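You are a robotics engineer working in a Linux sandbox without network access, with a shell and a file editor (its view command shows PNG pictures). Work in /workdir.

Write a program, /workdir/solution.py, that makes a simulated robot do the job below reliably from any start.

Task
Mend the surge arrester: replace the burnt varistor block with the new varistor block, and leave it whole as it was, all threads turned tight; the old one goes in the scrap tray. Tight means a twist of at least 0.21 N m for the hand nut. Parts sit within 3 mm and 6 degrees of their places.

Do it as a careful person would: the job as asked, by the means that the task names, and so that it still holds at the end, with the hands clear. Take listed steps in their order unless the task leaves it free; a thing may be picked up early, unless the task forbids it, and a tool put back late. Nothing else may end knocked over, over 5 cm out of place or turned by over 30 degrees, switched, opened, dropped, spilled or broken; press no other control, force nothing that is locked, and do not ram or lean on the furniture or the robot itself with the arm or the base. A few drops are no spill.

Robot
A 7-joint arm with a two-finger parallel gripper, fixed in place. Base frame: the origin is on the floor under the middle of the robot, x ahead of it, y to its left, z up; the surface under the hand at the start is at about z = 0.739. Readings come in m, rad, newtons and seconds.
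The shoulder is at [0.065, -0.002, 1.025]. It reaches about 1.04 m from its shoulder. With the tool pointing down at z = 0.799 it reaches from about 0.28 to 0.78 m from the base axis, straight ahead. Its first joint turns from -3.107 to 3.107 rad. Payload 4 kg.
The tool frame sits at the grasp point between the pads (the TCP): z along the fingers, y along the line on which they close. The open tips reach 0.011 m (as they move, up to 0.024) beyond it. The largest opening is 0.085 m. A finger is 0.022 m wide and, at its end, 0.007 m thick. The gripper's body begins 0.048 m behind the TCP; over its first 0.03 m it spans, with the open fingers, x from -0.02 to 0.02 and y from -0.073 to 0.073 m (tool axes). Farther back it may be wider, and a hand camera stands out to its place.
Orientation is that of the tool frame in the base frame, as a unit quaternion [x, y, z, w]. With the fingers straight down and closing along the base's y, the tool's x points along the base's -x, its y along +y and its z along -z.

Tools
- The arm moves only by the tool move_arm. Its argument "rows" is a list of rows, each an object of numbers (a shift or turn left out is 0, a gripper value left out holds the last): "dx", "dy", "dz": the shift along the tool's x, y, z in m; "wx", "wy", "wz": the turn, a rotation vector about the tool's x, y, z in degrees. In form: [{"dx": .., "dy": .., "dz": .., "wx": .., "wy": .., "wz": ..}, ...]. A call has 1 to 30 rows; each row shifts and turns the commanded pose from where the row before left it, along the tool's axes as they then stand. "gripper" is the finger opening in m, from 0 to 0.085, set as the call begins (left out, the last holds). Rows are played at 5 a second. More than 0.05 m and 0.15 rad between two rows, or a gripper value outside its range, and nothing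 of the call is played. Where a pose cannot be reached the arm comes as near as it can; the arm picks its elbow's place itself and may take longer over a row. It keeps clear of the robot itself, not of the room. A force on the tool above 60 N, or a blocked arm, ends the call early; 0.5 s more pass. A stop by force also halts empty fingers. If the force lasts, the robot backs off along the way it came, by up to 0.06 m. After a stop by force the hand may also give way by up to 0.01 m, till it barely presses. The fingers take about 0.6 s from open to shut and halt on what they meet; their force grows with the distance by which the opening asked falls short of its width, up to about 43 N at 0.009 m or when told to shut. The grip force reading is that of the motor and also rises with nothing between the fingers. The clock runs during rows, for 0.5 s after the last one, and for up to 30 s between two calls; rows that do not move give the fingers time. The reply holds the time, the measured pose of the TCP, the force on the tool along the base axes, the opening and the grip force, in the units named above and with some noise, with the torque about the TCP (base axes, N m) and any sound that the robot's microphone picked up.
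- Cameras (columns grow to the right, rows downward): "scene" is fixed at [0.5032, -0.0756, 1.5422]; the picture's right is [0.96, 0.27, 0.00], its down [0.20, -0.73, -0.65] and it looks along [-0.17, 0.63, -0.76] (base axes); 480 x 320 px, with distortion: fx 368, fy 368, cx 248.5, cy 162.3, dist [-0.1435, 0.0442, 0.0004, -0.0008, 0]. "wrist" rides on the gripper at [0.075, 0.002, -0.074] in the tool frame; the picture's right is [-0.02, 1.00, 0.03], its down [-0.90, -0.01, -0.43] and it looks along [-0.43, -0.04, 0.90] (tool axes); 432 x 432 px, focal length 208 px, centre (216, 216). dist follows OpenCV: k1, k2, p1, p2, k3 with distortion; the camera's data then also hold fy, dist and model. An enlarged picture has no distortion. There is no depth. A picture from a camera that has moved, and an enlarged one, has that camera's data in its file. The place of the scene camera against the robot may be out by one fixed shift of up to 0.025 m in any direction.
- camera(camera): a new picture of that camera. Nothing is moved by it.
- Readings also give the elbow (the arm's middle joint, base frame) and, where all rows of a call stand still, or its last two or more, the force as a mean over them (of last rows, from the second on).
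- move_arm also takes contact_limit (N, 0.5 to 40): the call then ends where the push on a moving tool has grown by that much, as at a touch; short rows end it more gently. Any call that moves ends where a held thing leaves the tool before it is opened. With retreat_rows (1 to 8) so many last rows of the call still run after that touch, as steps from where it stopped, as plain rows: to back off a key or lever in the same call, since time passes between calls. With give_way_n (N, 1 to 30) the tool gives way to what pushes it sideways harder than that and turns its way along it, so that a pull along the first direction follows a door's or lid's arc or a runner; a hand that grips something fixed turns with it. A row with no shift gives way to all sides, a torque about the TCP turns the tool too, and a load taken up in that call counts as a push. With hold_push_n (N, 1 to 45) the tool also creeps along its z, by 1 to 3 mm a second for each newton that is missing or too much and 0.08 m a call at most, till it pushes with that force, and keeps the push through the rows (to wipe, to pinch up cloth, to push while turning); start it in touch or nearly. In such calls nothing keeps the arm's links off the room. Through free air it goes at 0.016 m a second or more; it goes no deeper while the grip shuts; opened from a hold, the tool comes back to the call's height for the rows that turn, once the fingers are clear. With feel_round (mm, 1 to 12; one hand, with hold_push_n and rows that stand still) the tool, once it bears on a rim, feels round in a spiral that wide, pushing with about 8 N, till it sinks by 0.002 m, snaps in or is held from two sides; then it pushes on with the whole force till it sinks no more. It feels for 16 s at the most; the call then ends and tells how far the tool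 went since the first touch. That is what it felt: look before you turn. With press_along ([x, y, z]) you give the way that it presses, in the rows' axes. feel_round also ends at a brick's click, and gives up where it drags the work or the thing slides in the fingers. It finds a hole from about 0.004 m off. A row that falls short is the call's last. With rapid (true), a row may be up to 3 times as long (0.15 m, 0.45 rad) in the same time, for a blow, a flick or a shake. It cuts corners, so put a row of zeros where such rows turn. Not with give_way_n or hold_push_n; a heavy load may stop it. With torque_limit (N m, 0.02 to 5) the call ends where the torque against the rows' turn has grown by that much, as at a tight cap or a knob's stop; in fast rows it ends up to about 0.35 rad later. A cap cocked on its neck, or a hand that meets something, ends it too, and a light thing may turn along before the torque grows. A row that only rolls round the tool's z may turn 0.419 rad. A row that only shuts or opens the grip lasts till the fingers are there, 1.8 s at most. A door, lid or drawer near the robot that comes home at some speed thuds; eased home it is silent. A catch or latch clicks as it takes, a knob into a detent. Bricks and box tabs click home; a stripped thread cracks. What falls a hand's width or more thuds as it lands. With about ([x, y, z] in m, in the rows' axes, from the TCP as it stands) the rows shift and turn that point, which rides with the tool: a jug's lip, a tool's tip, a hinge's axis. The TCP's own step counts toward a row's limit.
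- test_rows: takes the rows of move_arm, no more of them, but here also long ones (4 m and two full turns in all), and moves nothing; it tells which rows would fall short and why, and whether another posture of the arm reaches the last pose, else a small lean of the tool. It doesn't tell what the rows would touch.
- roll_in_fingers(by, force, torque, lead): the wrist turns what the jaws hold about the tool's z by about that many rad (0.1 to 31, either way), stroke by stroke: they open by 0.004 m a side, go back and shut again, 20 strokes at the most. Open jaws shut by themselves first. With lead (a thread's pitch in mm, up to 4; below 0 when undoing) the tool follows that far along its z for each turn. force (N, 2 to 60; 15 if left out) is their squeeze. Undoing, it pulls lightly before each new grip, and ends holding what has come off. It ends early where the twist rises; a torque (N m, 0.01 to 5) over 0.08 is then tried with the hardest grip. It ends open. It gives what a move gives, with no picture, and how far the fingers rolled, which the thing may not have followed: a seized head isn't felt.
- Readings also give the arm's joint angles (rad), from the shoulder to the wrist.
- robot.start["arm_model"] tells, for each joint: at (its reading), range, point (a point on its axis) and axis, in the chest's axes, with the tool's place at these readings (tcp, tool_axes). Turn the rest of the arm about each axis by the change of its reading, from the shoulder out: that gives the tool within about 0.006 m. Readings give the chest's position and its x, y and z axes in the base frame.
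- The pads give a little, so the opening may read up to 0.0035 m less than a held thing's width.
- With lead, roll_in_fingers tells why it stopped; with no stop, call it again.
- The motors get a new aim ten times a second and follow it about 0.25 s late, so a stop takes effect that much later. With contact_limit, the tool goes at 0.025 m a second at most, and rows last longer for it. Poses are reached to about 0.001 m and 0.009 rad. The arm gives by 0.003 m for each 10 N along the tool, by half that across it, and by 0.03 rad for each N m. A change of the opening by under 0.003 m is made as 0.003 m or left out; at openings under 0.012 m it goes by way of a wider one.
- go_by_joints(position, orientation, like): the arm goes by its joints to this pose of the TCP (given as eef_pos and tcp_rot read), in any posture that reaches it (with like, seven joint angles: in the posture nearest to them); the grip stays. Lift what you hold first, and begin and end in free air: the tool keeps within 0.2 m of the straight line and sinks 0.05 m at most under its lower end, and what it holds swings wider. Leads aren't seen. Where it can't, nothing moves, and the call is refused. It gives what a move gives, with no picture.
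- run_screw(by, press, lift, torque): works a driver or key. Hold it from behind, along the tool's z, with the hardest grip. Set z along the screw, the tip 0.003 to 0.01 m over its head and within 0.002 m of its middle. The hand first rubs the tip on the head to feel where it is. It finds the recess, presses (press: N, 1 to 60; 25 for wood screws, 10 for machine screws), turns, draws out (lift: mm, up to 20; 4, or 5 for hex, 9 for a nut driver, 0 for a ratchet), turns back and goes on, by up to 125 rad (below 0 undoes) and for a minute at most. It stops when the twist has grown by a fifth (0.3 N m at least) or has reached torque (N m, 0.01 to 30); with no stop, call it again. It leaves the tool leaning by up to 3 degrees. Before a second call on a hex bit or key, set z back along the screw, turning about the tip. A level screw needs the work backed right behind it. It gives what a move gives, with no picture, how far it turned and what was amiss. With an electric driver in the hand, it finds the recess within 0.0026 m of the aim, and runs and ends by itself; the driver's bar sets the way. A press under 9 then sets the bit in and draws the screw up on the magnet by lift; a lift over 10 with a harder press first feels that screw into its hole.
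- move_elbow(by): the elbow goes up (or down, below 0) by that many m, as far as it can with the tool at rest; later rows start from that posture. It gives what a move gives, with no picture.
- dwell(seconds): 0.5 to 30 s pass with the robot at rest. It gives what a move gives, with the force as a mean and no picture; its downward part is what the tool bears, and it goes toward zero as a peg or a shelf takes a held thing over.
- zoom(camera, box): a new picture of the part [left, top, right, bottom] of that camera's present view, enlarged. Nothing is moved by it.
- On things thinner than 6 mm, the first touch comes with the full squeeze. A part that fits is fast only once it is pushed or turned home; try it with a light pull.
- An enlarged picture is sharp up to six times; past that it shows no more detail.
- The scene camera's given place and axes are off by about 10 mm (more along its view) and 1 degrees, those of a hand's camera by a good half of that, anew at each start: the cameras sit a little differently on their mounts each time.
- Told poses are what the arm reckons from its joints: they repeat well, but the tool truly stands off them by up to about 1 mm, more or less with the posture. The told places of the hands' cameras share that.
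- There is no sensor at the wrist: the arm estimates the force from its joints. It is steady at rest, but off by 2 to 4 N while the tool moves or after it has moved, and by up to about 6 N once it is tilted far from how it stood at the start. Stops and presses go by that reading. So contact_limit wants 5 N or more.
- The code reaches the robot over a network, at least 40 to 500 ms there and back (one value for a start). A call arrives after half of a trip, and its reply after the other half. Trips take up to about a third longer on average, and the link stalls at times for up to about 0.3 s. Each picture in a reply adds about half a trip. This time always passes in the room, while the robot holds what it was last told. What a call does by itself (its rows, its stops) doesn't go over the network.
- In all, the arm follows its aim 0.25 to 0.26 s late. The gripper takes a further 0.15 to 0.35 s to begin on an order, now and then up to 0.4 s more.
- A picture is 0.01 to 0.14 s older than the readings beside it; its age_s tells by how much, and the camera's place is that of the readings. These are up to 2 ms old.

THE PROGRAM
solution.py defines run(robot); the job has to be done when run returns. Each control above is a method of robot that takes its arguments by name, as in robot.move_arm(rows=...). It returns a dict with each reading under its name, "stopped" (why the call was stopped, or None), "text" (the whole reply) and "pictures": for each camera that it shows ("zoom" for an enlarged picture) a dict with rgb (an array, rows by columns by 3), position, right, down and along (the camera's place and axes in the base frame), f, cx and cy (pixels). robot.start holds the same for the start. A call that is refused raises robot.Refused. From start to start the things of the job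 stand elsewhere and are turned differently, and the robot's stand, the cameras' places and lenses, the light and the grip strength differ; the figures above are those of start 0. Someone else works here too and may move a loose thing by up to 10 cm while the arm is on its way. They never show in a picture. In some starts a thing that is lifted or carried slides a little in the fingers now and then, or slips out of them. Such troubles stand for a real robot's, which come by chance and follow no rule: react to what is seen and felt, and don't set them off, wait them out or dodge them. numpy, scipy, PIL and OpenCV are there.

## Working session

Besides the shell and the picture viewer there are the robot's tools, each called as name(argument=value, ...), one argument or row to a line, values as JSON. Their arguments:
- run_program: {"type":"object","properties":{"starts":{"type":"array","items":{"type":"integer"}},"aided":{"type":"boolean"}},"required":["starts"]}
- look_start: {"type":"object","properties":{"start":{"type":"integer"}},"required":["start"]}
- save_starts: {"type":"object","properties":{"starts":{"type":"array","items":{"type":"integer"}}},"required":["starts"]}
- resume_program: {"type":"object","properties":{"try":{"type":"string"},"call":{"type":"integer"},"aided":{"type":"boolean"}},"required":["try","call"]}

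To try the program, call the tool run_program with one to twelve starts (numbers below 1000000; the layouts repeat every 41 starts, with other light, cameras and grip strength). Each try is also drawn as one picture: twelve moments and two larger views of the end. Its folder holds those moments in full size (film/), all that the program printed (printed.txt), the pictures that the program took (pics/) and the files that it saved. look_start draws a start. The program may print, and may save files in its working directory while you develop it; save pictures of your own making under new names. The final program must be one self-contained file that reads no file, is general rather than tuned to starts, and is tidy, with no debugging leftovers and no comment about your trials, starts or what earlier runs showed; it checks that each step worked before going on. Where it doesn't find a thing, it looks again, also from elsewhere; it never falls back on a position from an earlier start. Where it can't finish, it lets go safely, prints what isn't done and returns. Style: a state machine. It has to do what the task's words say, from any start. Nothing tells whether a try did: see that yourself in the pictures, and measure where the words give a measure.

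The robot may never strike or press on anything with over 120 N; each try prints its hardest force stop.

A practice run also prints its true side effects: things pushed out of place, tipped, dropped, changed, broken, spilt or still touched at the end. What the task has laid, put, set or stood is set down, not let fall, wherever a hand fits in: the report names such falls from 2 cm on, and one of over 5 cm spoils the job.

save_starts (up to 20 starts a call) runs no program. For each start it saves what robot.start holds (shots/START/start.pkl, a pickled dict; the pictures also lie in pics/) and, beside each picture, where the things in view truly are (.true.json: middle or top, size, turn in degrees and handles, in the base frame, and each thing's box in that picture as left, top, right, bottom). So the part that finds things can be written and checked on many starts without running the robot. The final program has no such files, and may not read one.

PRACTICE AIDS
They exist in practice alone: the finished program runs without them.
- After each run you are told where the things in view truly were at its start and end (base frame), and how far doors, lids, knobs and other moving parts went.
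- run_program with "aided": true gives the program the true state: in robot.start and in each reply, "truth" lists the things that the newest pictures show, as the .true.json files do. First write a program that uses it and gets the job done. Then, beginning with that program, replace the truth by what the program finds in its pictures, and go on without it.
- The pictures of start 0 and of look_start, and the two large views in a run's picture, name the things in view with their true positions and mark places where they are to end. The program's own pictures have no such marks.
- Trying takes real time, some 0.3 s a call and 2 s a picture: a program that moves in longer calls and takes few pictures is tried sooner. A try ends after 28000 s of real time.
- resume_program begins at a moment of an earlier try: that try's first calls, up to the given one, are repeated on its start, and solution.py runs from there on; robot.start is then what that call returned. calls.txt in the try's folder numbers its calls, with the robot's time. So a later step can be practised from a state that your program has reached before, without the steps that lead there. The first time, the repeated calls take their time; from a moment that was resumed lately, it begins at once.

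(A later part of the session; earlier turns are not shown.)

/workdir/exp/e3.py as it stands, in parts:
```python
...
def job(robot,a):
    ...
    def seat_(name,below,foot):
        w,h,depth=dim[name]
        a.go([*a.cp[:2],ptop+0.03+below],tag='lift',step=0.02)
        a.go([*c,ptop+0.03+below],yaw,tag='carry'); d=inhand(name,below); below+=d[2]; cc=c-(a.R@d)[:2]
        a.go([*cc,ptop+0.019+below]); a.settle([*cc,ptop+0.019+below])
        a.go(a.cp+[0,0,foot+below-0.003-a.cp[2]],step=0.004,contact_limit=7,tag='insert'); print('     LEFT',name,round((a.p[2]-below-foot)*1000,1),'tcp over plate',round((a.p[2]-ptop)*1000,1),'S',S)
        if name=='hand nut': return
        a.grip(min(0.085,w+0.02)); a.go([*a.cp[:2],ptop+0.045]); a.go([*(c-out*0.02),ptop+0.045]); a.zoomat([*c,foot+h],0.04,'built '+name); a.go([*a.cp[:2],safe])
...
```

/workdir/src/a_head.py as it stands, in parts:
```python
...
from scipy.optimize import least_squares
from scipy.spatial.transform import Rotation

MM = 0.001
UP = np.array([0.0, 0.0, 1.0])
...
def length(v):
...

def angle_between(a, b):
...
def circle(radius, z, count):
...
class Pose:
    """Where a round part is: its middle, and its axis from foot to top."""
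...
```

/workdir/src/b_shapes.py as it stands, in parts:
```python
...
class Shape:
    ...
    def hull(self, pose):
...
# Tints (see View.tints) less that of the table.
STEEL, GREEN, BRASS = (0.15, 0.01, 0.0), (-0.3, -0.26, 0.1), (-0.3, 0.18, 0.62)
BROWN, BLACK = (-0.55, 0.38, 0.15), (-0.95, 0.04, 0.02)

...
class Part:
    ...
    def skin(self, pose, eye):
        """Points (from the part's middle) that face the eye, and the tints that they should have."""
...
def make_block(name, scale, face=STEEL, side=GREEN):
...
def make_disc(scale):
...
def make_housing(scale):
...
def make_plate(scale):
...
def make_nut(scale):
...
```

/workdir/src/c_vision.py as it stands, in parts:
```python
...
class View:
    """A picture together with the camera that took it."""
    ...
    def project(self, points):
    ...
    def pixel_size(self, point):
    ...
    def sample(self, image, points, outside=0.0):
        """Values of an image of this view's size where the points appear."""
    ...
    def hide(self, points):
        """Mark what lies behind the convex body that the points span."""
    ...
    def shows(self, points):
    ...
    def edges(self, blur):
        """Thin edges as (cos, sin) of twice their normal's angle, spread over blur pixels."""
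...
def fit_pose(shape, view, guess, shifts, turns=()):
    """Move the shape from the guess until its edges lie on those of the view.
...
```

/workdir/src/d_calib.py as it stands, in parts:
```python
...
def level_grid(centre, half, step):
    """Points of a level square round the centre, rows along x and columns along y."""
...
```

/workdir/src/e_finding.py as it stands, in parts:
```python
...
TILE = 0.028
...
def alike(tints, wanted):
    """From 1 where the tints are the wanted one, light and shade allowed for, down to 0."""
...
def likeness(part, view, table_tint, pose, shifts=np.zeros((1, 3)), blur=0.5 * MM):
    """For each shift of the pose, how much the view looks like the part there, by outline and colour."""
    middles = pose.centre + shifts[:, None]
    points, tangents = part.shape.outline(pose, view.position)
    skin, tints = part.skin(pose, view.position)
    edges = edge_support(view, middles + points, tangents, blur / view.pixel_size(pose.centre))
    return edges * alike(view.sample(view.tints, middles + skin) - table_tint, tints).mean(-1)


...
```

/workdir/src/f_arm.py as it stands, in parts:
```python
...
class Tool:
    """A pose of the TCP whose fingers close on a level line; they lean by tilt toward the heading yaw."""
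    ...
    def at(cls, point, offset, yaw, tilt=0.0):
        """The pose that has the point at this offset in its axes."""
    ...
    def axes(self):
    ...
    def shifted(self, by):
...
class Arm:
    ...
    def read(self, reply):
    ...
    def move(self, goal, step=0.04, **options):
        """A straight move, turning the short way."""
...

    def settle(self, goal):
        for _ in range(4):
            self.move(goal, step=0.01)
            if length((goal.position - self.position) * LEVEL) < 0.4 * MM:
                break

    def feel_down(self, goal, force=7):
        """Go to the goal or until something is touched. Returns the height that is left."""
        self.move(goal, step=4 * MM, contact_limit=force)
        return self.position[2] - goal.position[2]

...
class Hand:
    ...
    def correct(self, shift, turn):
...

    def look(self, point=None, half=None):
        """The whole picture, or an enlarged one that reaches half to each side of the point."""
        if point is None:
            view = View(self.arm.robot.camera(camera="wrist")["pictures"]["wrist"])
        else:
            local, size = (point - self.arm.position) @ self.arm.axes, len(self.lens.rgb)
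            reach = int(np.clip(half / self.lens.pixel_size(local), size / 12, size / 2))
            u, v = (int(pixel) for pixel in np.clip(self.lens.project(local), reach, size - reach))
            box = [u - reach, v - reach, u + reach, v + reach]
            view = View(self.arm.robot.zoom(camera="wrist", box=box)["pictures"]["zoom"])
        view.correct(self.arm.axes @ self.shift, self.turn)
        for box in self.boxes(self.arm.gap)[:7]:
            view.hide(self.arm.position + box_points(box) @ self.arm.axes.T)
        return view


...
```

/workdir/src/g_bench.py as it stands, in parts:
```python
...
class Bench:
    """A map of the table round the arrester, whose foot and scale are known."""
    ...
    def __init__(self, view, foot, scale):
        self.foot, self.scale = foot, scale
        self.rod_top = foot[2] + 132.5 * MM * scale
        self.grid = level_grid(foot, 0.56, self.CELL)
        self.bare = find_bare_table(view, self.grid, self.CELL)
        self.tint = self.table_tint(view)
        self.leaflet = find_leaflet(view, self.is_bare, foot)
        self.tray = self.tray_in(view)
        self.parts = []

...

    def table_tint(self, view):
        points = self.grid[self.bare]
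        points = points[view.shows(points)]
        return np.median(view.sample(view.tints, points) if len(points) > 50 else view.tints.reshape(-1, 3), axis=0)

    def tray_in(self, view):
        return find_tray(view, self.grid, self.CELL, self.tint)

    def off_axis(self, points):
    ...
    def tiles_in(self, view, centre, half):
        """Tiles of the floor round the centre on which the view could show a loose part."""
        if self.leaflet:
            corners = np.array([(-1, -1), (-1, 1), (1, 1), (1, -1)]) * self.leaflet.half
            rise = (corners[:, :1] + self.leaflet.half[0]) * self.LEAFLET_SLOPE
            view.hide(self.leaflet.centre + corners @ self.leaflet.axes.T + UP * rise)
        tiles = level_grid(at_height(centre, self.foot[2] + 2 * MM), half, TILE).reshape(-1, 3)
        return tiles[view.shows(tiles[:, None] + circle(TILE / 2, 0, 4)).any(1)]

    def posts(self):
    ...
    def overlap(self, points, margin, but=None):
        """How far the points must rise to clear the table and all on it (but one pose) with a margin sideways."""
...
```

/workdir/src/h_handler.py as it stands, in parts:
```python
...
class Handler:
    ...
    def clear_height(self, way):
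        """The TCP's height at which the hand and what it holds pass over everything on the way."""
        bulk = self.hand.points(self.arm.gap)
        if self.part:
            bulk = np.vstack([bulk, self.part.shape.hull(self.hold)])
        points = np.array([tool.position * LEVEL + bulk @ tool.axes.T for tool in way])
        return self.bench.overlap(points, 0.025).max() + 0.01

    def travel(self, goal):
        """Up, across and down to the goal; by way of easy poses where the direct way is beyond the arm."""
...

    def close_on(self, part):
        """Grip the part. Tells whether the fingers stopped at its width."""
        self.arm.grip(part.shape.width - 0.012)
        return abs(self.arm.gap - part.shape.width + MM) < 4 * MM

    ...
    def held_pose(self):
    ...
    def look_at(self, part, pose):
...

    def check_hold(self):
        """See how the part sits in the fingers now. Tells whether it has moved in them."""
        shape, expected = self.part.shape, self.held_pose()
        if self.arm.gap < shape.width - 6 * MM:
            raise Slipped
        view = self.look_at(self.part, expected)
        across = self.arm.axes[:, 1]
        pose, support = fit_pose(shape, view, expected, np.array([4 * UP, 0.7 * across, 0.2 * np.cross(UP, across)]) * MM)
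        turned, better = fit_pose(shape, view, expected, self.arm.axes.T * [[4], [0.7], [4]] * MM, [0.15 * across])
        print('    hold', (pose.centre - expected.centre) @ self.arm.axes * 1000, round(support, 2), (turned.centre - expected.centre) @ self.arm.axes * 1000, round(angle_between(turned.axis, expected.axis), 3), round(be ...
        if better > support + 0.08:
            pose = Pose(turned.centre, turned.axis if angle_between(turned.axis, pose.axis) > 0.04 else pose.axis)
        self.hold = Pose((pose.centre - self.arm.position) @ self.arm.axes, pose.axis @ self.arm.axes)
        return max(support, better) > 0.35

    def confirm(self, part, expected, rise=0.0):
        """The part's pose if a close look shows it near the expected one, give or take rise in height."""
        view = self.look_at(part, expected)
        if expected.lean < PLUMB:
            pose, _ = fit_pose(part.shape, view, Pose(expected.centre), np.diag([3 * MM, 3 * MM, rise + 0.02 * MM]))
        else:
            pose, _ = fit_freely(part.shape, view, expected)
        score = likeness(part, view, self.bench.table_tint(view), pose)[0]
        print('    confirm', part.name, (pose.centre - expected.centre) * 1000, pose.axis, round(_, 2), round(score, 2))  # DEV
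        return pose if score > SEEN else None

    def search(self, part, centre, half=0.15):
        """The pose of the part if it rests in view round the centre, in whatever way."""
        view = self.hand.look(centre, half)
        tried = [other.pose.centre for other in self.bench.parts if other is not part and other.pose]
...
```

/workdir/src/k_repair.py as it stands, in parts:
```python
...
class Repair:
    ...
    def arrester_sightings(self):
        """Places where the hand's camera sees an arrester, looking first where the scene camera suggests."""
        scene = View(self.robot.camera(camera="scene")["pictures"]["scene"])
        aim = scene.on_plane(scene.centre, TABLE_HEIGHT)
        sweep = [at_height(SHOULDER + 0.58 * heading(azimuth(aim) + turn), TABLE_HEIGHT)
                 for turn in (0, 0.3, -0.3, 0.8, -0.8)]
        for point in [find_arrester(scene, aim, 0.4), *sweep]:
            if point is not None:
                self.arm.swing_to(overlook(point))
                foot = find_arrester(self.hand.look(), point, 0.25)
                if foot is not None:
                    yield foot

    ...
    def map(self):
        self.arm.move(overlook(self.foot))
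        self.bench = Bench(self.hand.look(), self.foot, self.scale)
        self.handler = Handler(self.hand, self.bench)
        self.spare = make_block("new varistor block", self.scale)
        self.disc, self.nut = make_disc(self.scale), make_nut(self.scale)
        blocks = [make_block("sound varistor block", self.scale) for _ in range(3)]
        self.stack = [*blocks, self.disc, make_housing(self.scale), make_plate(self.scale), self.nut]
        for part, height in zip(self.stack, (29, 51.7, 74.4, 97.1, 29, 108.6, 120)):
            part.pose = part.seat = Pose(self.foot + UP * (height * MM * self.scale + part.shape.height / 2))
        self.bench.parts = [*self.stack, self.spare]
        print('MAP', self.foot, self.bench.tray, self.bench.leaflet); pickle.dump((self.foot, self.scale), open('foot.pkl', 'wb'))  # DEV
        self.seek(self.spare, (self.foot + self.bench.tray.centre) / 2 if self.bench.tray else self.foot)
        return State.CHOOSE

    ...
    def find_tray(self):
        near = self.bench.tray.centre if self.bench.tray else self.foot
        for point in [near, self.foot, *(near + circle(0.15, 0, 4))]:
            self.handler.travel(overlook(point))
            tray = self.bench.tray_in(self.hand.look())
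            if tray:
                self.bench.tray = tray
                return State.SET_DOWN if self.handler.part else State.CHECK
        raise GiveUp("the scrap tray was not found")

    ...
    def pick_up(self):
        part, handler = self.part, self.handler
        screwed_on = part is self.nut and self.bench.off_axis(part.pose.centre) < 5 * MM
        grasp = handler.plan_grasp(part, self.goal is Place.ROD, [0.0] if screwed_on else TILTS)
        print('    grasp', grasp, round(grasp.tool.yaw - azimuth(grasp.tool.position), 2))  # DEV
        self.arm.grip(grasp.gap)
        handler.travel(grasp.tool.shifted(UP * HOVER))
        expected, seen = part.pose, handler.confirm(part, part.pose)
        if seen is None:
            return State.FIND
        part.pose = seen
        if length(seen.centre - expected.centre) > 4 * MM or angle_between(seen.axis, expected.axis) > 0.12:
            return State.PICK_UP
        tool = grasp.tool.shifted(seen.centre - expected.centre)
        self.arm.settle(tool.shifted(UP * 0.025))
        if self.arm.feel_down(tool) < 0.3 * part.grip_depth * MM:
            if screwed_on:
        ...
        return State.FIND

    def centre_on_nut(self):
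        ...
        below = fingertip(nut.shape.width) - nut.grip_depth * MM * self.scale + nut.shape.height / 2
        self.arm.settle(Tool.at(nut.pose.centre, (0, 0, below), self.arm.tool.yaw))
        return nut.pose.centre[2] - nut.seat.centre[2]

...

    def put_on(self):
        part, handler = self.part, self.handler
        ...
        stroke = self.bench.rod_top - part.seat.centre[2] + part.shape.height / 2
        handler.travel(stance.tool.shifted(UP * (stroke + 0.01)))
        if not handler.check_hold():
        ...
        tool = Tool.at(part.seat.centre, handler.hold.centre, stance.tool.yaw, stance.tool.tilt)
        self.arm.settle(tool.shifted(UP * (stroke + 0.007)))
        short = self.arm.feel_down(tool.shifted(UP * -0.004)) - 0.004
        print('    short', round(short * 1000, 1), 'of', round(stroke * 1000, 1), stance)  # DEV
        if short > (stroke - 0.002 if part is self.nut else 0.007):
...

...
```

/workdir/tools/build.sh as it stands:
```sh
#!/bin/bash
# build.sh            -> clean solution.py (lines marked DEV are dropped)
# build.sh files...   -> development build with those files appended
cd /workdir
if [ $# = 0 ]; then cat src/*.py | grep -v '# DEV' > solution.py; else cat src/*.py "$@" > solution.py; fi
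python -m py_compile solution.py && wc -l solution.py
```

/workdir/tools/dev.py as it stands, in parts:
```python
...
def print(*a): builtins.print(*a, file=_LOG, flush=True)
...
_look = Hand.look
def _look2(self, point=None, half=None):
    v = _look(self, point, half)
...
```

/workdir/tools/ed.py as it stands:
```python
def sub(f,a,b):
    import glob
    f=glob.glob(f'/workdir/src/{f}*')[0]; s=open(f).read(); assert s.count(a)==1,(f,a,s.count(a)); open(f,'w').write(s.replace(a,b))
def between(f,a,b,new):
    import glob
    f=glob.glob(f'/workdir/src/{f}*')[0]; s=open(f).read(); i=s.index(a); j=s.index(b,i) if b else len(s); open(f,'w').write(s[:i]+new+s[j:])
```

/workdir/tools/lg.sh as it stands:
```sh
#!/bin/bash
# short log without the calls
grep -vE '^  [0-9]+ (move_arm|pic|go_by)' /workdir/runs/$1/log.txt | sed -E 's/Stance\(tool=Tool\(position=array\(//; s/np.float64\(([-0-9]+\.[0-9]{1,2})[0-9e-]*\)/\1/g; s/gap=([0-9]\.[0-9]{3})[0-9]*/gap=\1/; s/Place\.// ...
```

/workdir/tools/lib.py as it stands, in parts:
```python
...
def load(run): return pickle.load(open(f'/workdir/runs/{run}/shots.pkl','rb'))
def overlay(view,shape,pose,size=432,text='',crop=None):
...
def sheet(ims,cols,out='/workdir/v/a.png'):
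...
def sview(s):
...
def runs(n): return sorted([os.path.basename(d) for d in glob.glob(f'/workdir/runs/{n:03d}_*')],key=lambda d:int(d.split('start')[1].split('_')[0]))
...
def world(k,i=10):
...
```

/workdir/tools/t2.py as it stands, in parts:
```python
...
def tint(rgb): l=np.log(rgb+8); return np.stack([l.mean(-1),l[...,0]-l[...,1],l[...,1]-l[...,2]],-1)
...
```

```bash
cd /workdir && python - <<'E'
import sys; sys.path.insert(0,'tools')
from ed import *
between('f_','    def look(self, point=None','        view.correct(self.arm.axes','''    def look(self, point, half=np.inf):
        """An enlarged picture that reaches half to each side of the point, as far as the camera sees."""
        local, size = (point - self.arm.position) @ self.arm.axes, len(self.lens.rgb)
        reach = int(np.clip(half / self.lens.pixel_size(local), size / 12, size / 2))
        u, v = (int(pixel) for pixel in np.clip(self.lens.project(local), reach, size - reach))
        box = [u - reach, v - reach, u + reach, v + reach]
        view = View(self.arm.robot.zoom(camera="wrist", box=box)["pictures"]["zoom"])
''')
sub('g_','''        self.tint = self.table_tint(view)
''','''        self.tint = np.median(view.sample(view.tints, self.grid[self.bare]), axis=0)
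        self.top = Delaunay(self.grid[self.bare][::37, :2])
''')
between('g_','    def table_tint','    def tray_in','')
sub('g_','''        return tiles[view.shows(tiles[:, None] + circle(TILE / 2, 0, 4)).any(1)]
''','''        corners = tiles[:, None] + circle(TILE / 2, 0, 4)
        return tiles[(view.shows(corners) & (self.top.find_simplex(corners[..., :2]) >= 0)).any(1)]
''')
sub('a_','from scipy.spatial.transform','from scipy.spatial import Delaunay\nfrom scipy.spatial.transform')
sub('k_','self.hand.look(), point, 0.25','self.hand.look(point), point, 0.25')
sub('k_','Bench(self.hand.look(), ','Bench(self.hand.look(self.foot), ')
sub('k_','tray_in(self.hand.look())','tray_in(self.hand.look(point))')
E
sed -i 's/self.bench.table_tint(view)/self.bench.tint/' src/h_handler.py
sed -i 's/def _look2(self, point=None, half=None)/def _look2(self, point, half=np.inf)/' tools/dev.py
cat > tools/t6.py <<'E'
# tints of each painted ring at the true poses, against the tint of the table in enlarged pictures
exec(open('/workdir/tools/lib.py').read())
import collections
R=collections.defaultdict(list)
for k in [r for n in sys.argv[1:] for r in runs(int(n))]:
    b,sh=world(k); S=b.scale
    v=sview(sh[11]); p=b.grid[b.bare]; tint=np.median(v.sample(v.tints,p[v.shows(p)]),0)
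    P={'hand nut':make_nut(S),'end plate':make_plate(S),'porcelain housing':make_housing(S),'pressure disc':make_disc(S),'varistor block':make_block('b',S),'burnt varistor block':make_block('c',S,BLACK,BLACK)}
    for i,s in enumerate(sh):
        if i<11 or not s['truth'] or not s['half'] or s['half']>0.2: continue
        v=sview(s)
        for t in s['truth']:
            nm=[n for n in P if t['name'].startswith(n)] or ['pressure disc']*('disc' in t['name'])
            if not nm or t['tilt']>2: continue
            c=np.array(t['centre'])
            if length(c-s['point'])>0.008 and (b.off_axis(c)<0.05 or not v.shows(c+circle(0.03,0,6)).all()): continue
            if 'LIFT' in s['tag']: continue
            p=P[nm[0]]
            pose,e=fit_pose(p.shape,v,Pose(c),np.diag([2,2,1])*MM)
            if e<0.3: continue
            for pt in p.paint:
                q=Part('',p.shape,[pt],0); sk,w=q.skin(pose,v.position)
                if len(sk): R[nm[0],pt[:2],'rod' if b.off_axis(c)<0.01 else 'off'].append(np.median(v.sample(v.tints,pose.centre+sk)-tint,0))
for n,r in sorted(R.items()):
    r=np.array(r); print(n,len(r),*np.percentile(r,[0,50,100],axis=0).T)
E
python tools/t6.py 10; python -c "
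import pickle; print({s['pic']['rgb'].shape for s in pickle.load(open('runs/010_start0/shots.pkl','rb'))})"
```

```text
('burnt varistor block', (10, 22.4), 'off') 40 [-1.01 -0.86 -0.38] [0.05 0.11 0.13] [0.01 0.04 0.07]
('burnt varistor block', (10, 22.4), 'rod') 5 [-1.11 -1.03 -0.29] [-0.44  0.05  0.11] [-0.01  0.09  0.15]
('burnt varistor block', (14.85, 6), 'off') 40 [-1.63 -1.42 -0.98] [-0.    1.56  1.73] [-0.55 -0.39  0.02]
('burnt varistor block', (14.85, 6), 'rod') 5 [-1.16 -0.91 -0.71] [-0.    0.02  0.04] [-0.04  0.01  0.04]
('burnt varistor block', (14.85, 17), 'off') 40 [-1.41 -1.27 -0.97] [0.   1.45 1.67] [-0.49 -0.35  0.03]
('burnt varistor block', (14.85, 17), 'rod') 5 [-0.92 -0.79 -0.67] [-0.01  0.01  0.05] [-0.01  0.03  0.04]
('end plate', (14, 11.1), 'off') 4 [-0.06  0.26  0.33] [-0.01  0.02  0.04] [-0.01  0.01  0.02]
('end plate', (14, 11.1), 'rod') 4 [0.01 0.26 0.55] [-0.01  0.01  0.03] [-0.03 -0.01  0.02]
('end plate', (23.25, 5.7), 'off') 4 [-0.23 -0.01  0.06] [-0.04 -0.01 -0.  ] [-0.02 -0.    0.01]
('end plate', (23.25, 5.7), 'rod') 4 [-0.23 -0.16  0.01] [-0.03 -0.    0.  ] [-0.03 -0.01  0.  ]
('hand nut', (4.9, 16.9), 'off') 8 [-0.76 -0.35  0.11] [0.12 0.2  0.27] [0.46 0.65 1.  ]
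('hand nut', (4.9, 16.9), 'rod') 14 [-0.81 -0.48 -0.  ] [0.2  0.25 0.26] [0.57 0.73 1.02]
('hand nut', (9, 16.9), 'off') 8 [-1.2  -0.93 -0.69] [0.   0.03 0.04] [-0.06 -0.    0.01]
('hand nut', (9, 16.9), 'rod') 14 [-1.46 -1.1  -0.63] [0.   0.04 0.05] [-0.06 -0.01  0.04]
('hand nut', (13.3, 10), 'off') 8 [-1.39 -1.1  -1.01] [-0.02  0.01  0.02] [-0.03 -0.    0.03]
('hand nut', (13.3, 10), 'rod') 14 [-1.4 -1.2 -0.9] [-0.02  0.02  0.1 ] [-0.06 -0.03  0.03]
('porcelain housing', (18.6, 79), 'off') 5 [-5.09 -0.51 -0.23] [-0.11  0.26  0.49] [-0.09  0.01  0.27]
('porcelain housing', (18.6, 79), 'rod') 4 [-0.84 -0.71 -0.5 ] [0.3  0.4  0.51] [0.03 0.18 0.24]
('porcelain housing', (20.9, 68), 'off') 5 [-0.82 -0.66 -0.54] [0.17 0.21 0.27] [-0.    0.02  0.09]
('porcelain housing', (20.9, 68), 'rod') 4 [-0.92 -0.69 -0.52] [0.21 0.28 0.32] [-0.02  0.05  0.12]
('porcelain housing', (24.5, 18), 'off') 5 [-0.99 -0.94 -0.8 ] [0.31 0.34 0.44] [0.01 0.06 0.15]
('porcelain housing', (24.5, 18), 'rod') 4 [-0.87 -0.84 -0.67] [0.36 0.39 0.4 ] [-0.01  0.1   0.16]
('porcelain housing', (24.5, 34.5), 'off') 5 [-0.97 -0.88 -0.7 ] [0.33 0.34 0.5 ] [-0.02  0.07  0.16]
('porcelain housing', (24.5, 34.5), 'rod') 4 [-0.87 -0.81 -0.59] [0.34 0.39 0.41] [-0.01  0.08  0.15]
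('porcelain housing', (24.5, 51), 'off') 5 [-0.79 -0.71 -0.61] [0.32 0.34 0.37] [-0.01  0.05  0.13]
('porcelain housing', (24.5, 51), 'rod') 4 [-0.72 -0.67 -0.56] [0.33 0.36 0.4 ] [-0.    0.1   0.15]
('pressure disc', (10, 11.1), 'off') 6 [-0.55 -0.21  0.4 ] [0.15 0.21 0.29] [0.48 0.85 1.04]
('pressure disc', (10, 11.1), 'rod') 4 [-0.78 -0.44 -0.06] [0.2  0.25 0.3 ] [0.56 0.9  1.02]
('pressure disc', (14.85, 5.7), 'off') 5 [-0.81 -0.56 -0.46] [0.16 0.22 0.25] [0.42 0.6  0.65]
('pressure disc', (14.85, 5.7), 'rod') 4 [-0.76 -0.66 -0.57] [0.15 0.2  0.24] [0.43 0.61 0.67]
('varistor block', (10, 22.4), 'off') 15 [0.12 0.28 0.63] [-0.01  0.01  0.02] [-0.03 -0.02  0.03]
('varistor block', (10, 22.4), 'rod') 6 [-1.02 -0.06  0.67] [-0.38  0.    0.04] [-0.04  0.01  0.16]
('varistor block', (14.85, 6), 'off') 13 [-0.65 -0.41  0.2 ] [-0.34 -0.29  0.12] [0.02 0.13 0.15]
('varistor block', (14.85, 6), 'rod') 6 [-0.42 -0.27 -0.25] [-0.48 -0.42 -0.29] [0.12 0.16 0.18]
('varistor block', (14.85, 17), 'off') 13 [-0.53 -0.34  0.21] [-0.36 -0.32 -0.01] [0.02 0.14 0.15]
('varistor block', (14.85, 17), 'rod') 6 [-0.43 -0.25 -0.16] [-0.41 -0.35 -0.25] [0.1  0.15 0.16]
{(432, 432, 3)}
```

```bash
cd /workdir && python - <<'E'
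import sys; sys.path.insert(0,'tools')
from ed import *
sub('b_','''STEEL, GREEN, BRASS = (0.15, 0.01, 0.0), (-0.3, -0.26, 0.1), (-0.3, 0.18, 0.62)
BROWN, BLACK = (-0.55, 0.38, 0.15), (-0.95, 0.04, 0.02)''','''STEEL, GREEN, BRASS = (0.15, 0.01, 0.0), (-0.33, -0.33, 0.14), (-0.4, 0.22, 0.75)
BROWN, BLACK = (-0.7, 0.36, 0.1), (-1.0, 0.04, 0.02)''')
sub('e_','''    return edges * alike(view.sample(view.tints, middles + skin) - table_tint, tints).mean(-1)
''','''    seen = view.sample(view.tints, middles + skin) - table_tint
    mirrors_tray = seen[..., 1] > 0.8
    return edges * np.where(mirrors_tray, 0.3, alike(seen, tints)).mean(-1)
''')
between('h_','    def check_hold','    def confirm','''    def check_hold(self):
        """See how the part sits in the fingers, in which it may have slid or turned. Tells whether it was made out."""
        shape, expected = self.part.shape, self.held_pose()
        if self.arm.gap < shape.width - 6 * MM:
            raise Slipped
        view, across = self.look_at(self.part, expected), self.arm.axes[:, 1]
        ways = np.array([UP, across, np.cross(UP, across)]) * MM
        pose, support = fit_pose(shape, view, Pose(expected.centre - 3 * MM * UP, expected.axis), ways * [[7], [0.7], [0.3]])
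        turned, better = fit_pose(shape, view, pose, ways * [[3], [0.7], [3]], [0.15 * across])
        print('    hold', (pose.centre - expected.centre) @ self.arm.axes * 1000, round(support, 2), (turned.centre - expected.centre) @ self.arm.axes * 1000, round(angle_between(turned.axis, expected.axis), 3), round(better, 2))  # DEV
        if max(support, better) < 0.33:
            return False
        if better > support + 0.08:
            pose = Pose(turned.centre, turned.axis if angle_between(turned.axis, pose.axis) > 0.04 else pose.axis)
        self.hold = Pose((pose.centre - self.arm.position) @ self.arm.axes, pose.axis @ self.arm.axes)
        return True

    def sees_room(self, spot, red):
        """Whether the floor round the spot is empty, and the tray's red or not as asked."""
        view = self.hand.look(spot, 0.1)
        view.hide(np.vstack([self.part.shape.hull(self.held_pose()) - slid * UP for slid in (0, 0.01)]))
        floor = level_grid(spot, 0.04, 2 * MM).reshape(-1, 3)
        floor = floor[length(floor - spot) < min(self.part.shape.span + 0.012, 0.04)]
        redness = view.sample(view.tints, floor)[:, 1] - self.bench.tint[1]
        amiss = (length(view.sample(view.edges(1.5), floor)) > 0.45) | ((redness > 0.45) != red)
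        print('    ground', len(floor), amiss.sum(), (amiss & view.shows(floor[:, None] + circle(0.01, 0, 6)).all(1)).sum())  # DEV
        return (amiss & view.shows(floor[:, None] + circle(0.01, 0, 6)).all(1)).sum() < 10

''')
sub('h_','''    def close_on(self, part):''','''    def lower(self, height, force):
        """Lower the part till it bears, its middle at about this height. Returns how far above that it is."""
        left = self.held_pose().centre[2] - height
        if self.arm.feel_down(self.arm.tool.shifted(UP * -(left + 5 * MM)), force) > 8 * MM:
            self.check_hold()
        return self.held_pose().centre[2] - height

    def close_on(self, part):''')
E
grep -n "def lower_onto" -B22 -A45 src/k_repair.py >/dev/null
```

```text
(no output)
```

```bash
cd /workdir && python - <<'E'
import sys; sys.path.insert(0,'tools')
from ed import *
between('h_','    def lower(self, height','    def close_on','''    def lower(self, tool):
        """Lower the part, which should bear with the tool in this pose. Returns how far short of that it stays."""
        wanted = tool.position + tool.axes @ self.hold.centre
        if self.arm.feel_down(tool.shifted(UP * -0.005)) > 0.008:
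            self.check_hold()
        return self.held_pose().centre[2] - wanted[2]

''')
between('f_','    def settle','    def feel_down','')
sub('f_','''    def feel_down(self, goal, force=7):''','''    def feel_down(self, goal):''')
sub('f_','contact_limit=force','contact_limit=7')
between('k_','        view = self.hand.look(spot, 0.1)','    def put_on','''        if not handler.sees_room(spot, red):
            return False
        handler.travel(stance.tool.shifted(UP * 0.025))
        return handler.lower(stance.tool.shifted(UP * -0.004)) < 0.008

''')
sub('k_','''        self.arm.settle(tool.shifted(UP * 0.025))
''','''        self.arm.move(tool.shifted(UP * 0.025), step=0.01)
''')
sub('k_','self.arm.settle(Tool.at(nut.pose.centre, (0, 0, below), self.arm.tool.yaw))','self.arm.move(Tool.at(nut.pose.centre, (0, 0, below), self.arm.tool.yaw))')
sub('k_','''        self.arm.settle(tool.shifted(UP * (stroke + 0.007)))
        short = self.arm.feel_down(tool.shifted(UP * -0.004)) - 0.004
''','''        self.arm.move(tool.shifted(UP * (stroke + 0.01)), step=0.01)
        short = handler.lower(tool)
''')
sub('k_','handler.travel(stance.tool.shifted(UP * (stroke + 0.01)))','handler.travel(stance.tool.shifted(UP * (stroke + 0.018)))')
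sub('h_','return self.bench.overlap(points, 0.025).max() + 0.01','return self.bench.overlap(points, 0.025).max() + 0.015')
E
tools/build.sh tools/dev.py
```

```text
1449 solution.py
```

run_program(
  starts=[0,3,7,9,14,1],
  aided=true,
)

```text
start 0: the program ran to its end; ended at 660 s after 205 calls; force stops 0; side effects: none; picture: runs/011_start0/film.png
truly, at the start (base frame, m): varistor block middle [0.408, 0.442, 0.751], turned -158.0 degrees; porcelain housing middle [0.331, 0.532, 0.807], turned -41.0 degrees; end plate middle [0.331, 0.532, 0.853], turned -41.0 degrees; hand nut middle [0.331, 0.532, 0.869], turned -28.0 degrees; scrap tray top [0.584, 0.378, 0.743], turned -34.0 degrees
truly, at the end (base frame, m): porcelain housing middle [0.331, 0.533, 0.807], turned -38.0 degrees; end plate middle [0.33, 0.533, 0.853], turned -41.0 degrees; hand nut middle [0.331, 0.532, 0.867], turned 47.0 degrees; burnt varistor block middle [0.583, 0.378, 0.755], turned -128.0 degrees; scrap tray top [0.584, 0.378, 0.743], turned -34.0 degrees; scrap tray middle [0.584, 0.378, 0.754], turned -34.0 degrees; leaflet middle [0.416, 0.741, 0.882], turned -36.0 degrees

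start 3: the program ran to its end; ended at 1292 s after 273 calls; force stops 0; side effects: none; picture: runs/011_start3/film.png
truly, at the start (base frame, m): varistor block middle [0.415, 0.647, 0.741], turned -39.0 degrees; porcelain housing middle [0.347, 0.6, 0.796], turned -41.0 degrees; end plate middle [0.347, 0.6, 0.841], turned -41.0 degrees; hand nut middle [0.347, 0.6, 0.855], turned -41.0 degrees; scrap tray top [0.513, 0.398, 0.734], turned -54.0 degrees
truly, at the end (base frame, m): porcelain housing middle [0.347, 0.601, 0.796], turned -34.0 degrees; end plate middle [0.347, 0.6, 0.841], turned -41.0 degrees; hand nut middle [0.347, 0.6, 0.855], turned 6.0 degrees; burnt varistor block middle [0.516, 0.4, 0.745], turned -64.0 degrees; scrap tray top [0.513, 0.398, 0.734], turned -54.0 degrees; scrap tray middle [0.513, 0.398, 0.745], turned -54.0 degrees; leaflet middle [0.539, 0.772, 0.869], turned -44.0 degrees

start 7: the program ran to its end; ended at 1002 s after 323 calls; force stops 0; side effects: none; picture: runs/011_start7/film.png
truly, at the start (base frame, m): varistor block middle [0.492, 0.307, 0.749], turned 0.0 degrees; porcelain housing middle [0.336, 0.505, 0.81], turned -40.0 degrees; end plate middle [0.336, 0.505, 0.86], turned -40.0 degrees; hand nut middle [0.336, 0.505, 0.876], turned -40.0 degrees; scrap tray top [0.316, 0.363, 0.74], turned -31.0 degrees
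truly, at the end (base frame, m): porcelain housing middle [0.336, 0.506, 0.81], turned -40.0 degrees; end plate middle [0.336, 0.505, 0.86], turned -40.0 degrees; hand nut middle [0.336, 0.505, 0.876], turned -70.0 degrees; burnt varistor block middle [0.32, 0.365, 0.753], turned -68.0 degrees; scrap tray top [0.316, 0.363, 0.74], turned -31.0 degrees; scrap tray middle [0.316, 0.363, 0.752], turned -31.0 degrees; leaflet middle [0.457, 0.719, 0.877], turned -37.0 degrees

start 9: the program ran to its end; ended at 1880 s after 296 calls; force stops 0; side effects: none; picture: runs/011_start9/film.png
truly, at the start (base frame, m): varistor block middle [0.316, 0.496, 0.749], turned 144.0 degrees; porcelain housing middle [0.316, 0.639, 0.805], turned -42.0 degrees; end plate middle [0.316, 0.639, 0.85], turned -42.0 degrees; hand nut middle [0.316, 0.639, 0.865], turned 174.0 degrees; scrap tray top [0.397, 0.371, 0.742], turned 144.0 degrees
truly, at the end (base frame, m): porcelain housing middle [0.316, 0.639, 0.805], turned -58.0 degrees; end plate middle [0.316, 0.639, 0.85], turned -35.0 degrees; hand nut middle [0.316, 0.639, 0.868], turned 76.0 degrees; burnt varistor block middle [0.398, 0.373, 0.753], turned -40.0 degrees; scrap tray top [0.397, 0.371, 0.742], turned 144.0 degrees; leaflet middle [0.416, 0.867, 0.874], turned -37.0 degrees; scrap tray middle [0.397, 0.371, 0.752], turned 144.0 degrees

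start 14: the program ran to its end; ended at 1915 s after 320 calls; force stops 0; side effects: none; picture: runs/011_start14/film.png
truly, at the start (base frame, m): varistor block middle [0.64, 0.457, 0.747], turned 115.0 degrees; porcelain housing middle [0.571, 0.399, 0.803], turned -58.0 degrees; end plate middle [0.571, 0.399, 0.849], turned -58.0 degrees; hand nut middle [0.571, 0.399, 0.863], turned -58.0 degrees; scrap tray top [0.559, 0.202, 0.739], turned 101.0 degrees; scrap tray middle [0.559, 0.202, 0.75], turned 101.0 degrees
truly, at the end (base frame, m): porcelain housing middle [0.572, 0.4, 0.803], turned -57.0 degrees; end plate middle [0.571, 0.4, 0.849], turned -58.0 degrees; hand nut middle [0.571, 0.399, 0.865], turned -147.0 degrees; burnt varistor block middle [0.56, 0.201, 0.751], turned -59.0 degrees; scrap tray top [0.559, 0.202, 0.739], turned 101.0 degrees; scrap tray middle [0.559, 0.202, 0.75], turned 101.0 degrees; leaflet middle [0.813, 0.487, 0.872], turned -54.0 degrees

start 1: the program ran to its end; ended at 797 s after 239 calls; force stops 0; side effects: none; picture: runs/011_start1/film.png
truly, at the start (base frame, m): varistor block middle [0.349, 0.461, 0.75], turned -31.0 degrees; porcelain housing middle [0.286, 0.566, 0.809], turned -39.0 degrees; end plate middle [0.286, 0.566, 0.856], turned -39.0 degrees; hand nut middle [0.286, 0.566, 0.873], turned 115.0 degrees; scrap tray top [0.468, 0.342, 0.742], turned 170.0 degrees; scrap tray middle [0.468, 0.342, 0.753], turned 170.0 degrees; leaflet middle [0.367, 0.743, 0.861], turned -41.0 degrees
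truly, at the end (base frame, m): porcelain housing middle [0.286, 0.567, 0.809], turned -40.0 degrees; end plate middle [0.287, 0.566, 0.856], turned -39.0 degrees; hand nut middle [0.286, 0.566, 0.871], turned 28.0 degrees; burnt varistor block middle [0.471, 0.342, 0.754], turned -68.0 degrees; scrap tray top [0.468, 0.342, 0.742], turned 170.0 degrees; scrap tray middle [0.468, 0.342, 0.754], turned 170.0 degrees; leaflet middle [0.367, 0.743, 0.861], turned -41.0 degrees
```

```bash
cd /workdir; for s in 0 3 7 9 14 1; do echo "== $s"; tools/lg.sh 011_start$s 200 | grep -E "slipped|HINDERED|Stopped|mended|CRASH|CPU|REFUSED|STATE FIND " ; n=$(grep -n "STATE PUT_ON hand nut" runs/011_start$s/log.txt | head -1 | cut -d: -f1); tail -n +$n runs/011_start$s/log.txt | grep -E "short|gap [-0-9]|roll_in|STATE (UNSCREW|PUT_ON)" | sed -E "s/Stance.*//; s/ q \[[^]]*\]//; s/\{'by': (-?31)[^}]*\}/\1/" | cut -c1-230 | head -14; done
```

```text
== 0
The arrester is mended, its nut is tight, and the burnt block is in the scrap tray.
CPU 23
STATE PUT_ON hand nut Place.ROD
    short 5.9 of 12.5 
  187 roll_in_fingers 0 31 t 544.9 p [0.331, 0.5325, 0.8904] F [-0.5, 0.9, 0.5] g 0.0396  ['fingers rolled: 17.802', 'strokes: 6']
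    gap 2.4
  190 roll_in_fingers 0 31 t 608.4 p [0.3306, 0.5323, 0.8873] F [-1.0, -0.7, 0.6] g 0.0404  ['fingers rolled: 12.566', 'strokes: 5']
    gap 0.0
  193 roll_in_fingers 0 31 t 637.4 p [0.3302, 0.5327, 0.8853] F [-0.6, -0.5, 1.3] g 0.04 the twist at the wrist rose to the torque asked for ['fingers rolled: 2.496', 'strokes: 3']
    gap -0.6
== 3
The hand nut slipped out of the fingers.
STATE FIND hand nut ROD
The arrester is mended, its nut is tight, and the burnt block is in the scrap tray.
CPU 29
STATE PUT_ON hand nut Place.ROD
    short 6.5 of 12.1 
  219 roll_in_fingers 0 31 t 676.3 p [0.347, 0.5999, 0.8807] F [0.5, -2.0, -0.9] g 0.0387  ['fingers rolled: 17.628', 'strokes: 6']
    gap 3.5
  222 roll_in_fingers 0 31 t 740.2 p [0.3473, 0.6008, 0.8776] F [-0.1, -0.7, -1.5] g 0.0387  ['fingers rolled: 12.566', 'strokes: 5']
    gap 1.3
  225 roll_in_fingers 0 31 t 797.0 p [0.3465, 0.6, 0.8747] F [-1.3, -0.9, 0.4] g 0.0395 the twist at the wrist rose to the torque asked for ['fingers rolled: 8.412', 'strokes: 5']
STATE UNSCREW hand nut Place.ROD
  238 roll_in_fingers 0 -31 t 885.3 p [0.3471, 0.5999, 0.8784] F [2.1, -0.7, 0.4] g 0.0387  ['fingers rolled: -10.315', 'strokes: 5']
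STATE UNSCREW hand nut Place.ROD
  241 roll_in_fingers 0 -31 t 958.2 p [0.3466, 0.5995, 0.8782] F [1.3, -1.0, 0.4] g 0.0387  ['fingers rolled: -12.566', 'strokes: 5']
STATE UNSCREW hand nut Place.ROD
  244 roll_in_fingers 0 -31 t 1029.4 p [0.3471, 0.6, 0.8799] F [0.2, 0.3, -1.7] g 0.0385  ['fingers rolled: -12.566', 'strokes: 5']
STATE UNSCREW hand nut Place.ROD
== 7
STATE FIND burnt block TRAY
STATE FIND new block ROD
The arrester is mended, its nut is tight, and the burnt block is in the scrap tray.
CPU 64
STATE PUT_ON hand nut Place.ROD
    short 9.2 of 13.5 
  302 roll_in_fingers 0 31 t 829.4 p [0.3359, 0.5042, 0.8989] F [1.0, 0.8, 1.4] g 0.044  ['fingers rolled: 17.977', 'strokes: 6']
    gap 5.4
  305 roll_in_fingers 0 31 t 891.6 p [0.3362, 0.5043, 0.8984] F [-0.4, 0.3, 1.5] g 0.044  ['fingers rolled: 12.566', 'strokes: 5']
    gap 2.9
  308 roll_in_fingers 0 31 t 954.7 p [0.3364, 0.5048, 0.8948] F [-0.3, 1.0, 0.9] g 0.044  ['fingers rolled: 12.566', 'strokes: 5']
    gap 0.2
  311 roll_in_fingers 0 31 t 980.6 p [0.336, 0.5044, 0.893] F [0.7, 1.4, -0.3] g 0.0435 the twist at the wrist rose to the torque asked for ['fingers rolled: 1.222', 'strokes: 3']
    gap 0.6
== 9
STATE FIND hand nut ROD
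The hand nut slipped out of the fingers.
STATE FIND hand nut ROD
The hand nut slipped out of the fingers.
STATE FIND hand nut ROD
The hand nut slipped out of the fingers.
STATE FIND hand nut ROD
Stopped, as the step UNSCREW keeps failing. Not done: the hand nut is not fitted.
CPU 31
STATE PUT_ON hand nut Place.ROD
    short 6.9 of 12.2 
  198 roll_in_fingers 0 31 t 582.4 p [0.3178, 0.6391, 0.8895] F [-0.5, -0.4, -1.0] g 0.0389  ['fingers rolled: 17.628', 'strokes: 6']
    gap 4.5
  201 roll_in_fingers 0 31 t 643.7 p [0.3168, 0.6384, 0.8871] F [-0.8, -0.5, 0.0] g 0.0389  ['fingers rolled: 12.566', 'strokes: 5']
    gap 2.0
  204 roll_in_fingers 0 31 t 713.3 p [0.317, 0.6385, 0.8845] F [-1.3, -0.6, 3.2] g 0.0389 the twist at the wrist rose to the torque asked for ['fingers rolled: 11.903', 'strokes: 6']
STATE UNSCREW hand nut Place.ROD
  217 roll_in_fingers 0 -31 t 802.4 p [0.3168, 0.6384, 0.8869] F [-0.2, -1.6, -0.3] g 0.0389  ['fingers rolled: -10.315', 'strokes: 5']
STATE UNSCREW hand nut Place.ROD
  220 roll_in_fingers 0 -31 t 873.6 p [0.3165, 0.6386, 0.8877] F [-2.7, -0.5, -0.5] g 0.0389  ['fingers rolled: -12.392', 'strokes: 5']
STATE UNSCREW hand nut Place.ROD
  223 roll_in_fingers 0 -31 t 945.3 p [0.3173, 0.6396, 0.8889] F [-1.1, -1.6, -0.6] g 0.0389  ['fingers rolled: -12.566', 'strokes: 5']
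STATE UNSCREW hand nut Place.ROD
== 14
STATE FIND new block ROD
The hand nut slipped out of the fingers.
STATE FIND hand nut ROD
The hand nut slipped out of the fingers.
STATE FIND hand nut ROD
Stopped, as the step TIGHTEN keeps failing. Not done: the hand nut is not fitted.
CPU 33
STATE PUT_ON hand nut Place.ROD
    short 8.1 of 12.3 
  235 roll_in_fingers 0 31 t 757.3 p [0.5711, 0.3992, 0.8869] F [0.1, 0.4, -0.1] g 0.0393  ['fingers rolled: 17.628', 'strokes: 6']
    gap 5.3
  238 roll_in_fingers 0 31 t 819.9 p [0.5709, 0.3993, 0.8839] F [1.4, 2.0, 0.2] g 0.0396  ['fingers rolled: 12.566', 'strokes: 5']
    gap 3.0
  241 roll_in_fingers 0 31 t 883.1 p [0.5706, 0.3993, 0.8817] F [-0.2, 1.1, 0.1] g 0.0396  ['fingers rolled: 12.566', 'strokes: 5']
    gap 0.5
  244 roll_in_fingers 0 31 t 912.4 p [0.5719, 0.3987, 0.8802] F [0.7, 0.2, -1.3] g 0.0396 the twist at the wrist rose to the torque asked for ['fingers rolled: 2.077', 'strokes: 3']
STATE UNSCREW hand nut Place.ROD
  257 roll_in_fingers 0 -31 t 999.1 p [0.5704, 0.3993, 0.8845] F [1.4, 2.3, -2.3] g 0.0393  ['fingers rolled: -10.315', 'strokes: 5']
STATE UNSCREW hand nut Place.ROD
  260 roll_in_fingers 0 -31 t 1071.6 p [0.571, 0.3997, 0.8859] F [0.5, 1.4, -0.4] g 0.0393  ['fingers rolled: -12.566', 'strokes: 5']
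STATE UNSCREW hand nut Place.ROD
== 1
The arrester is mended, its nut is tight, and the burnt block is in the scrap tray.
CPU 27
STATE PUT_ON hand nut Place.ROD
    short 8.7 of 12.9 
  218 roll_in_fingers 0 31 t 623.7 p [0.2866, 0.5665, 0.8964] F [-1.6, -3.1, 2.0] g 0.0413  ['fingers rolled: 17.628', 'strokes: 6']
    gap 5.7
  221 roll_in_fingers 0 31 t 685.9 p [0.2862, 0.5672, 0.8932] F [-1.3, -1.1, 1.5] g 0.0413  ['fingers rolled: 12.566', 'strokes: 5']
    gap 3.2
  224 roll_in_fingers 0 31 t 747.6 p [0.2863, 0.5665, 0.8922] F [-1.3, -3.7, 2.9] g 0.0413  ['fingers rolled: 12.566', 'strokes: 5']
    gap 0.9
  227 roll_in_fingers 0 31 t 776.2 p [0.2864, 0.5665, 0.8903] F [-1.1, -3.1, 1.3] g 0.0408 the twist at the wrist rose to the torque asked for ['fingers rolled: 2.496', 'strokes: 3']
    gap 0.3
```

```bash
cd /workdir && for x in "3 225" "9 204" "14 244"; do set -- $x; grep -A14 "^  $2 roll_in" runs/011_start$1/log.txt | sed -E "s/ q \[[^]]*\]//" | cut -c1-250 | grep -v move_arm; done; grep -n "^225\|^ *225" runs/011_start3/calls.txt | cut -c1-600
```

```text
  225 roll_in_fingers 0 {'by': 31, 'force': 30, 'lead': 1.25, 'torque': 0.45} t 797.0 p [0.3465, 0.6, 0.8747] F [-1.3, -0.9, 0.4] g 0.0395 the twist at the wrist rose to the torque asked for ['fingers rolled: 8.412', 'strokes: 5']
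  226 pic 66 0.03515799999999997
    confirm hand nut [ 0.2577  0.1641 -1.5393] [0. 0. 1.] 0.59 0.24
The hand nut slipped out of the fingers.
STATE FIND hand nut Place.ROD
  232 pic 67 0.03515799999999997
    confirm hand nut [-1.5937  0.1102  1.0728] [0. 0. 1.] 0.62 0.64
STATE PICK_UP hand nut Place.ROD
    grasp Stance(tool=Tool(position=array([0.3454, 0.5996, 0.8757]), yaw=np.float64(0.07942264616303829), tilt=0.0), gap=np.float64(0.046315999999999934), cost=np.float64(0.009439510239319616)) -1.05
  204 roll_in_fingers 0 {'by': 31, 'force': 30, 'lead': 1.25, 'torque': 0.45} t 713.3 p [0.317, 0.6385, 0.8845] F [-1.3, -0.6, 3.2] g 0.0389 the twist at the wrist rose to the torque asked for ['fingers rolled: 11.903', 'strokes: 6']
  205 pic 62 0.035293999999999964
    confirm hand nut [-0.3436  0.3157 -2.0298] [0. 0. 1.] 0.67 0.2
The hand nut slipped out of the fingers.
STATE FIND hand nut Place.ROD
  211 pic 63 0.035293999999999964
    confirm hand nut [-1.6231  0.1875  1.2606] [0. 0. 1.] 0.61 0.69
STATE PICK_UP hand nut Place.ROD
    grasp Stance(tool=Tool(position=array([0.315 , 0.6385, 0.8847]), yaw=np.float64(0.1435990407031582), tilt=0.0), gap=np.float64(0.04658799999999993), cost=np.float64(4.2157737890052775)) -1.05
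  244 roll_in_fingers 0 {'by': 31, 'force': 30, 'lead': 1.25, 'torque': 0.45} t 912.4 p [0.5719, 0.3987, 0.8802] F [0.7, 0.2, -1.3] g 0.0396 the twist at the wrist rose to the torque asked for ['fingers rolled: 2.077', 'strokes: 3']
  245 pic 74 0.03542999999999996
    confirm hand nut [ 0.2837  0.0605 -0.3503] [0. 0. 1.] 0.69 0.24
The hand nut slipped out of the fingers.
STATE FIND hand nut Place.ROD
  251 pic 75 0.03542999999999996
    confirm hand nut [-0.4518  0.3486  0.5121] [0. 0. 1.] 0.62 0.76
STATE PICK_UP hand nut Place.ROD
    grasp Stance(tool=Tool(position=array([0.5704, 0.3999, 0.8813]), yaw=np.float64(-0.3826614622978797), tilt=0.0), gap=np.float64(0.046859999999999916), cost=np.float64(0.009439510239319528)) -1.05
225:225 797.0 s roll_in_fingers
```

```bash
cd /workdir && rm -f v/a.png; python - <<'E'
exec(open('/workdir/tools/lib.py').read())
ims=[]
for k,ii in (('011_start3',(65,66,67)),('011_start9',(61,62,63)),('011_start14',(73,74))):
    b,sh=world(k)
    for i in ii: ims.append(overlay(sview(sh[i]),None,None,320,f'{k} {i}'))
sheet(ims,4)
E
grep -h confirm runs/011_start*/log.txt | python -c "
import sys,re,collections,numpy as np
R=collections.defaultdict(list)
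for l in sys.stdin:
    n=l.split('confirm ')[1].split(' [')[0]; R[n].append([float(x) for x in l.split()[-2:]])
for n,r in R.items(): print(n,len(r),sorted(r,key=lambda x:x[1])[:9])
"
```

```text
hand nut 99 [[0.0, 0.0], [0.67, 0.19], [0.67, 0.2], [0.69, 0.22], [0.69, 0.23], [0.69, 0.24], [0.59, 0.24], [0.67, 0.3], [0.65, 0.38]]
end plate 24 [[0.71, 0.51], [0.74, 0.53], [0.63, 0.66], [0.66, 0.66], [0.63, 0.67], [0.64, 0.7], [0.62, 0.71], [0.69, 0.72], [0.72, 0.73]]
porcelain housing 24 [[0.56, 0.39], [0.69, 0.41], [0.54, 0.42], [0.57, 0.42], [0.63, 0.43], [0.6, 0.43], [0.55, 0.43], [0.69, 0.45], [0.6, 0.48]]
pressure disc 24 [[0.66, 0.34], [0.61, 0.4], [0.58, 0.41], [0.87, 0.47], [0.61, 0.48], [0.53, 0.49], [0.56, 0.5], [0.83, 0.5], [0.69, 0.52]]
burnt varistor block 15 [[0.82, 0.22], [0.76, 0.4], [0.51, 0.43], [0.8, 0.44], [0.76, 0.44], [0.88, 0.46], [0.61, 0.47], [0.86, 0.51], [0.45, 0.51]]
new varistor block 14 [[0.18, 0.07], [0.26, 0.12], [0.66, 0.6], [0.61, 0.64], [0.76, 0.64], [0.75, 0.68], [0.79, 0.71], [0.7, 0.73], [0.78, 0.75]]
sound varistor block 20 [[0.73, 0.62], [0.75, 0.63], [0.69, 0.65], [0.75, 0.67], [0.74, 0.68], [0.79, 0.68], [0.75, 0.71], [0.71, 0.71], [0.76, 0.75]]
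```

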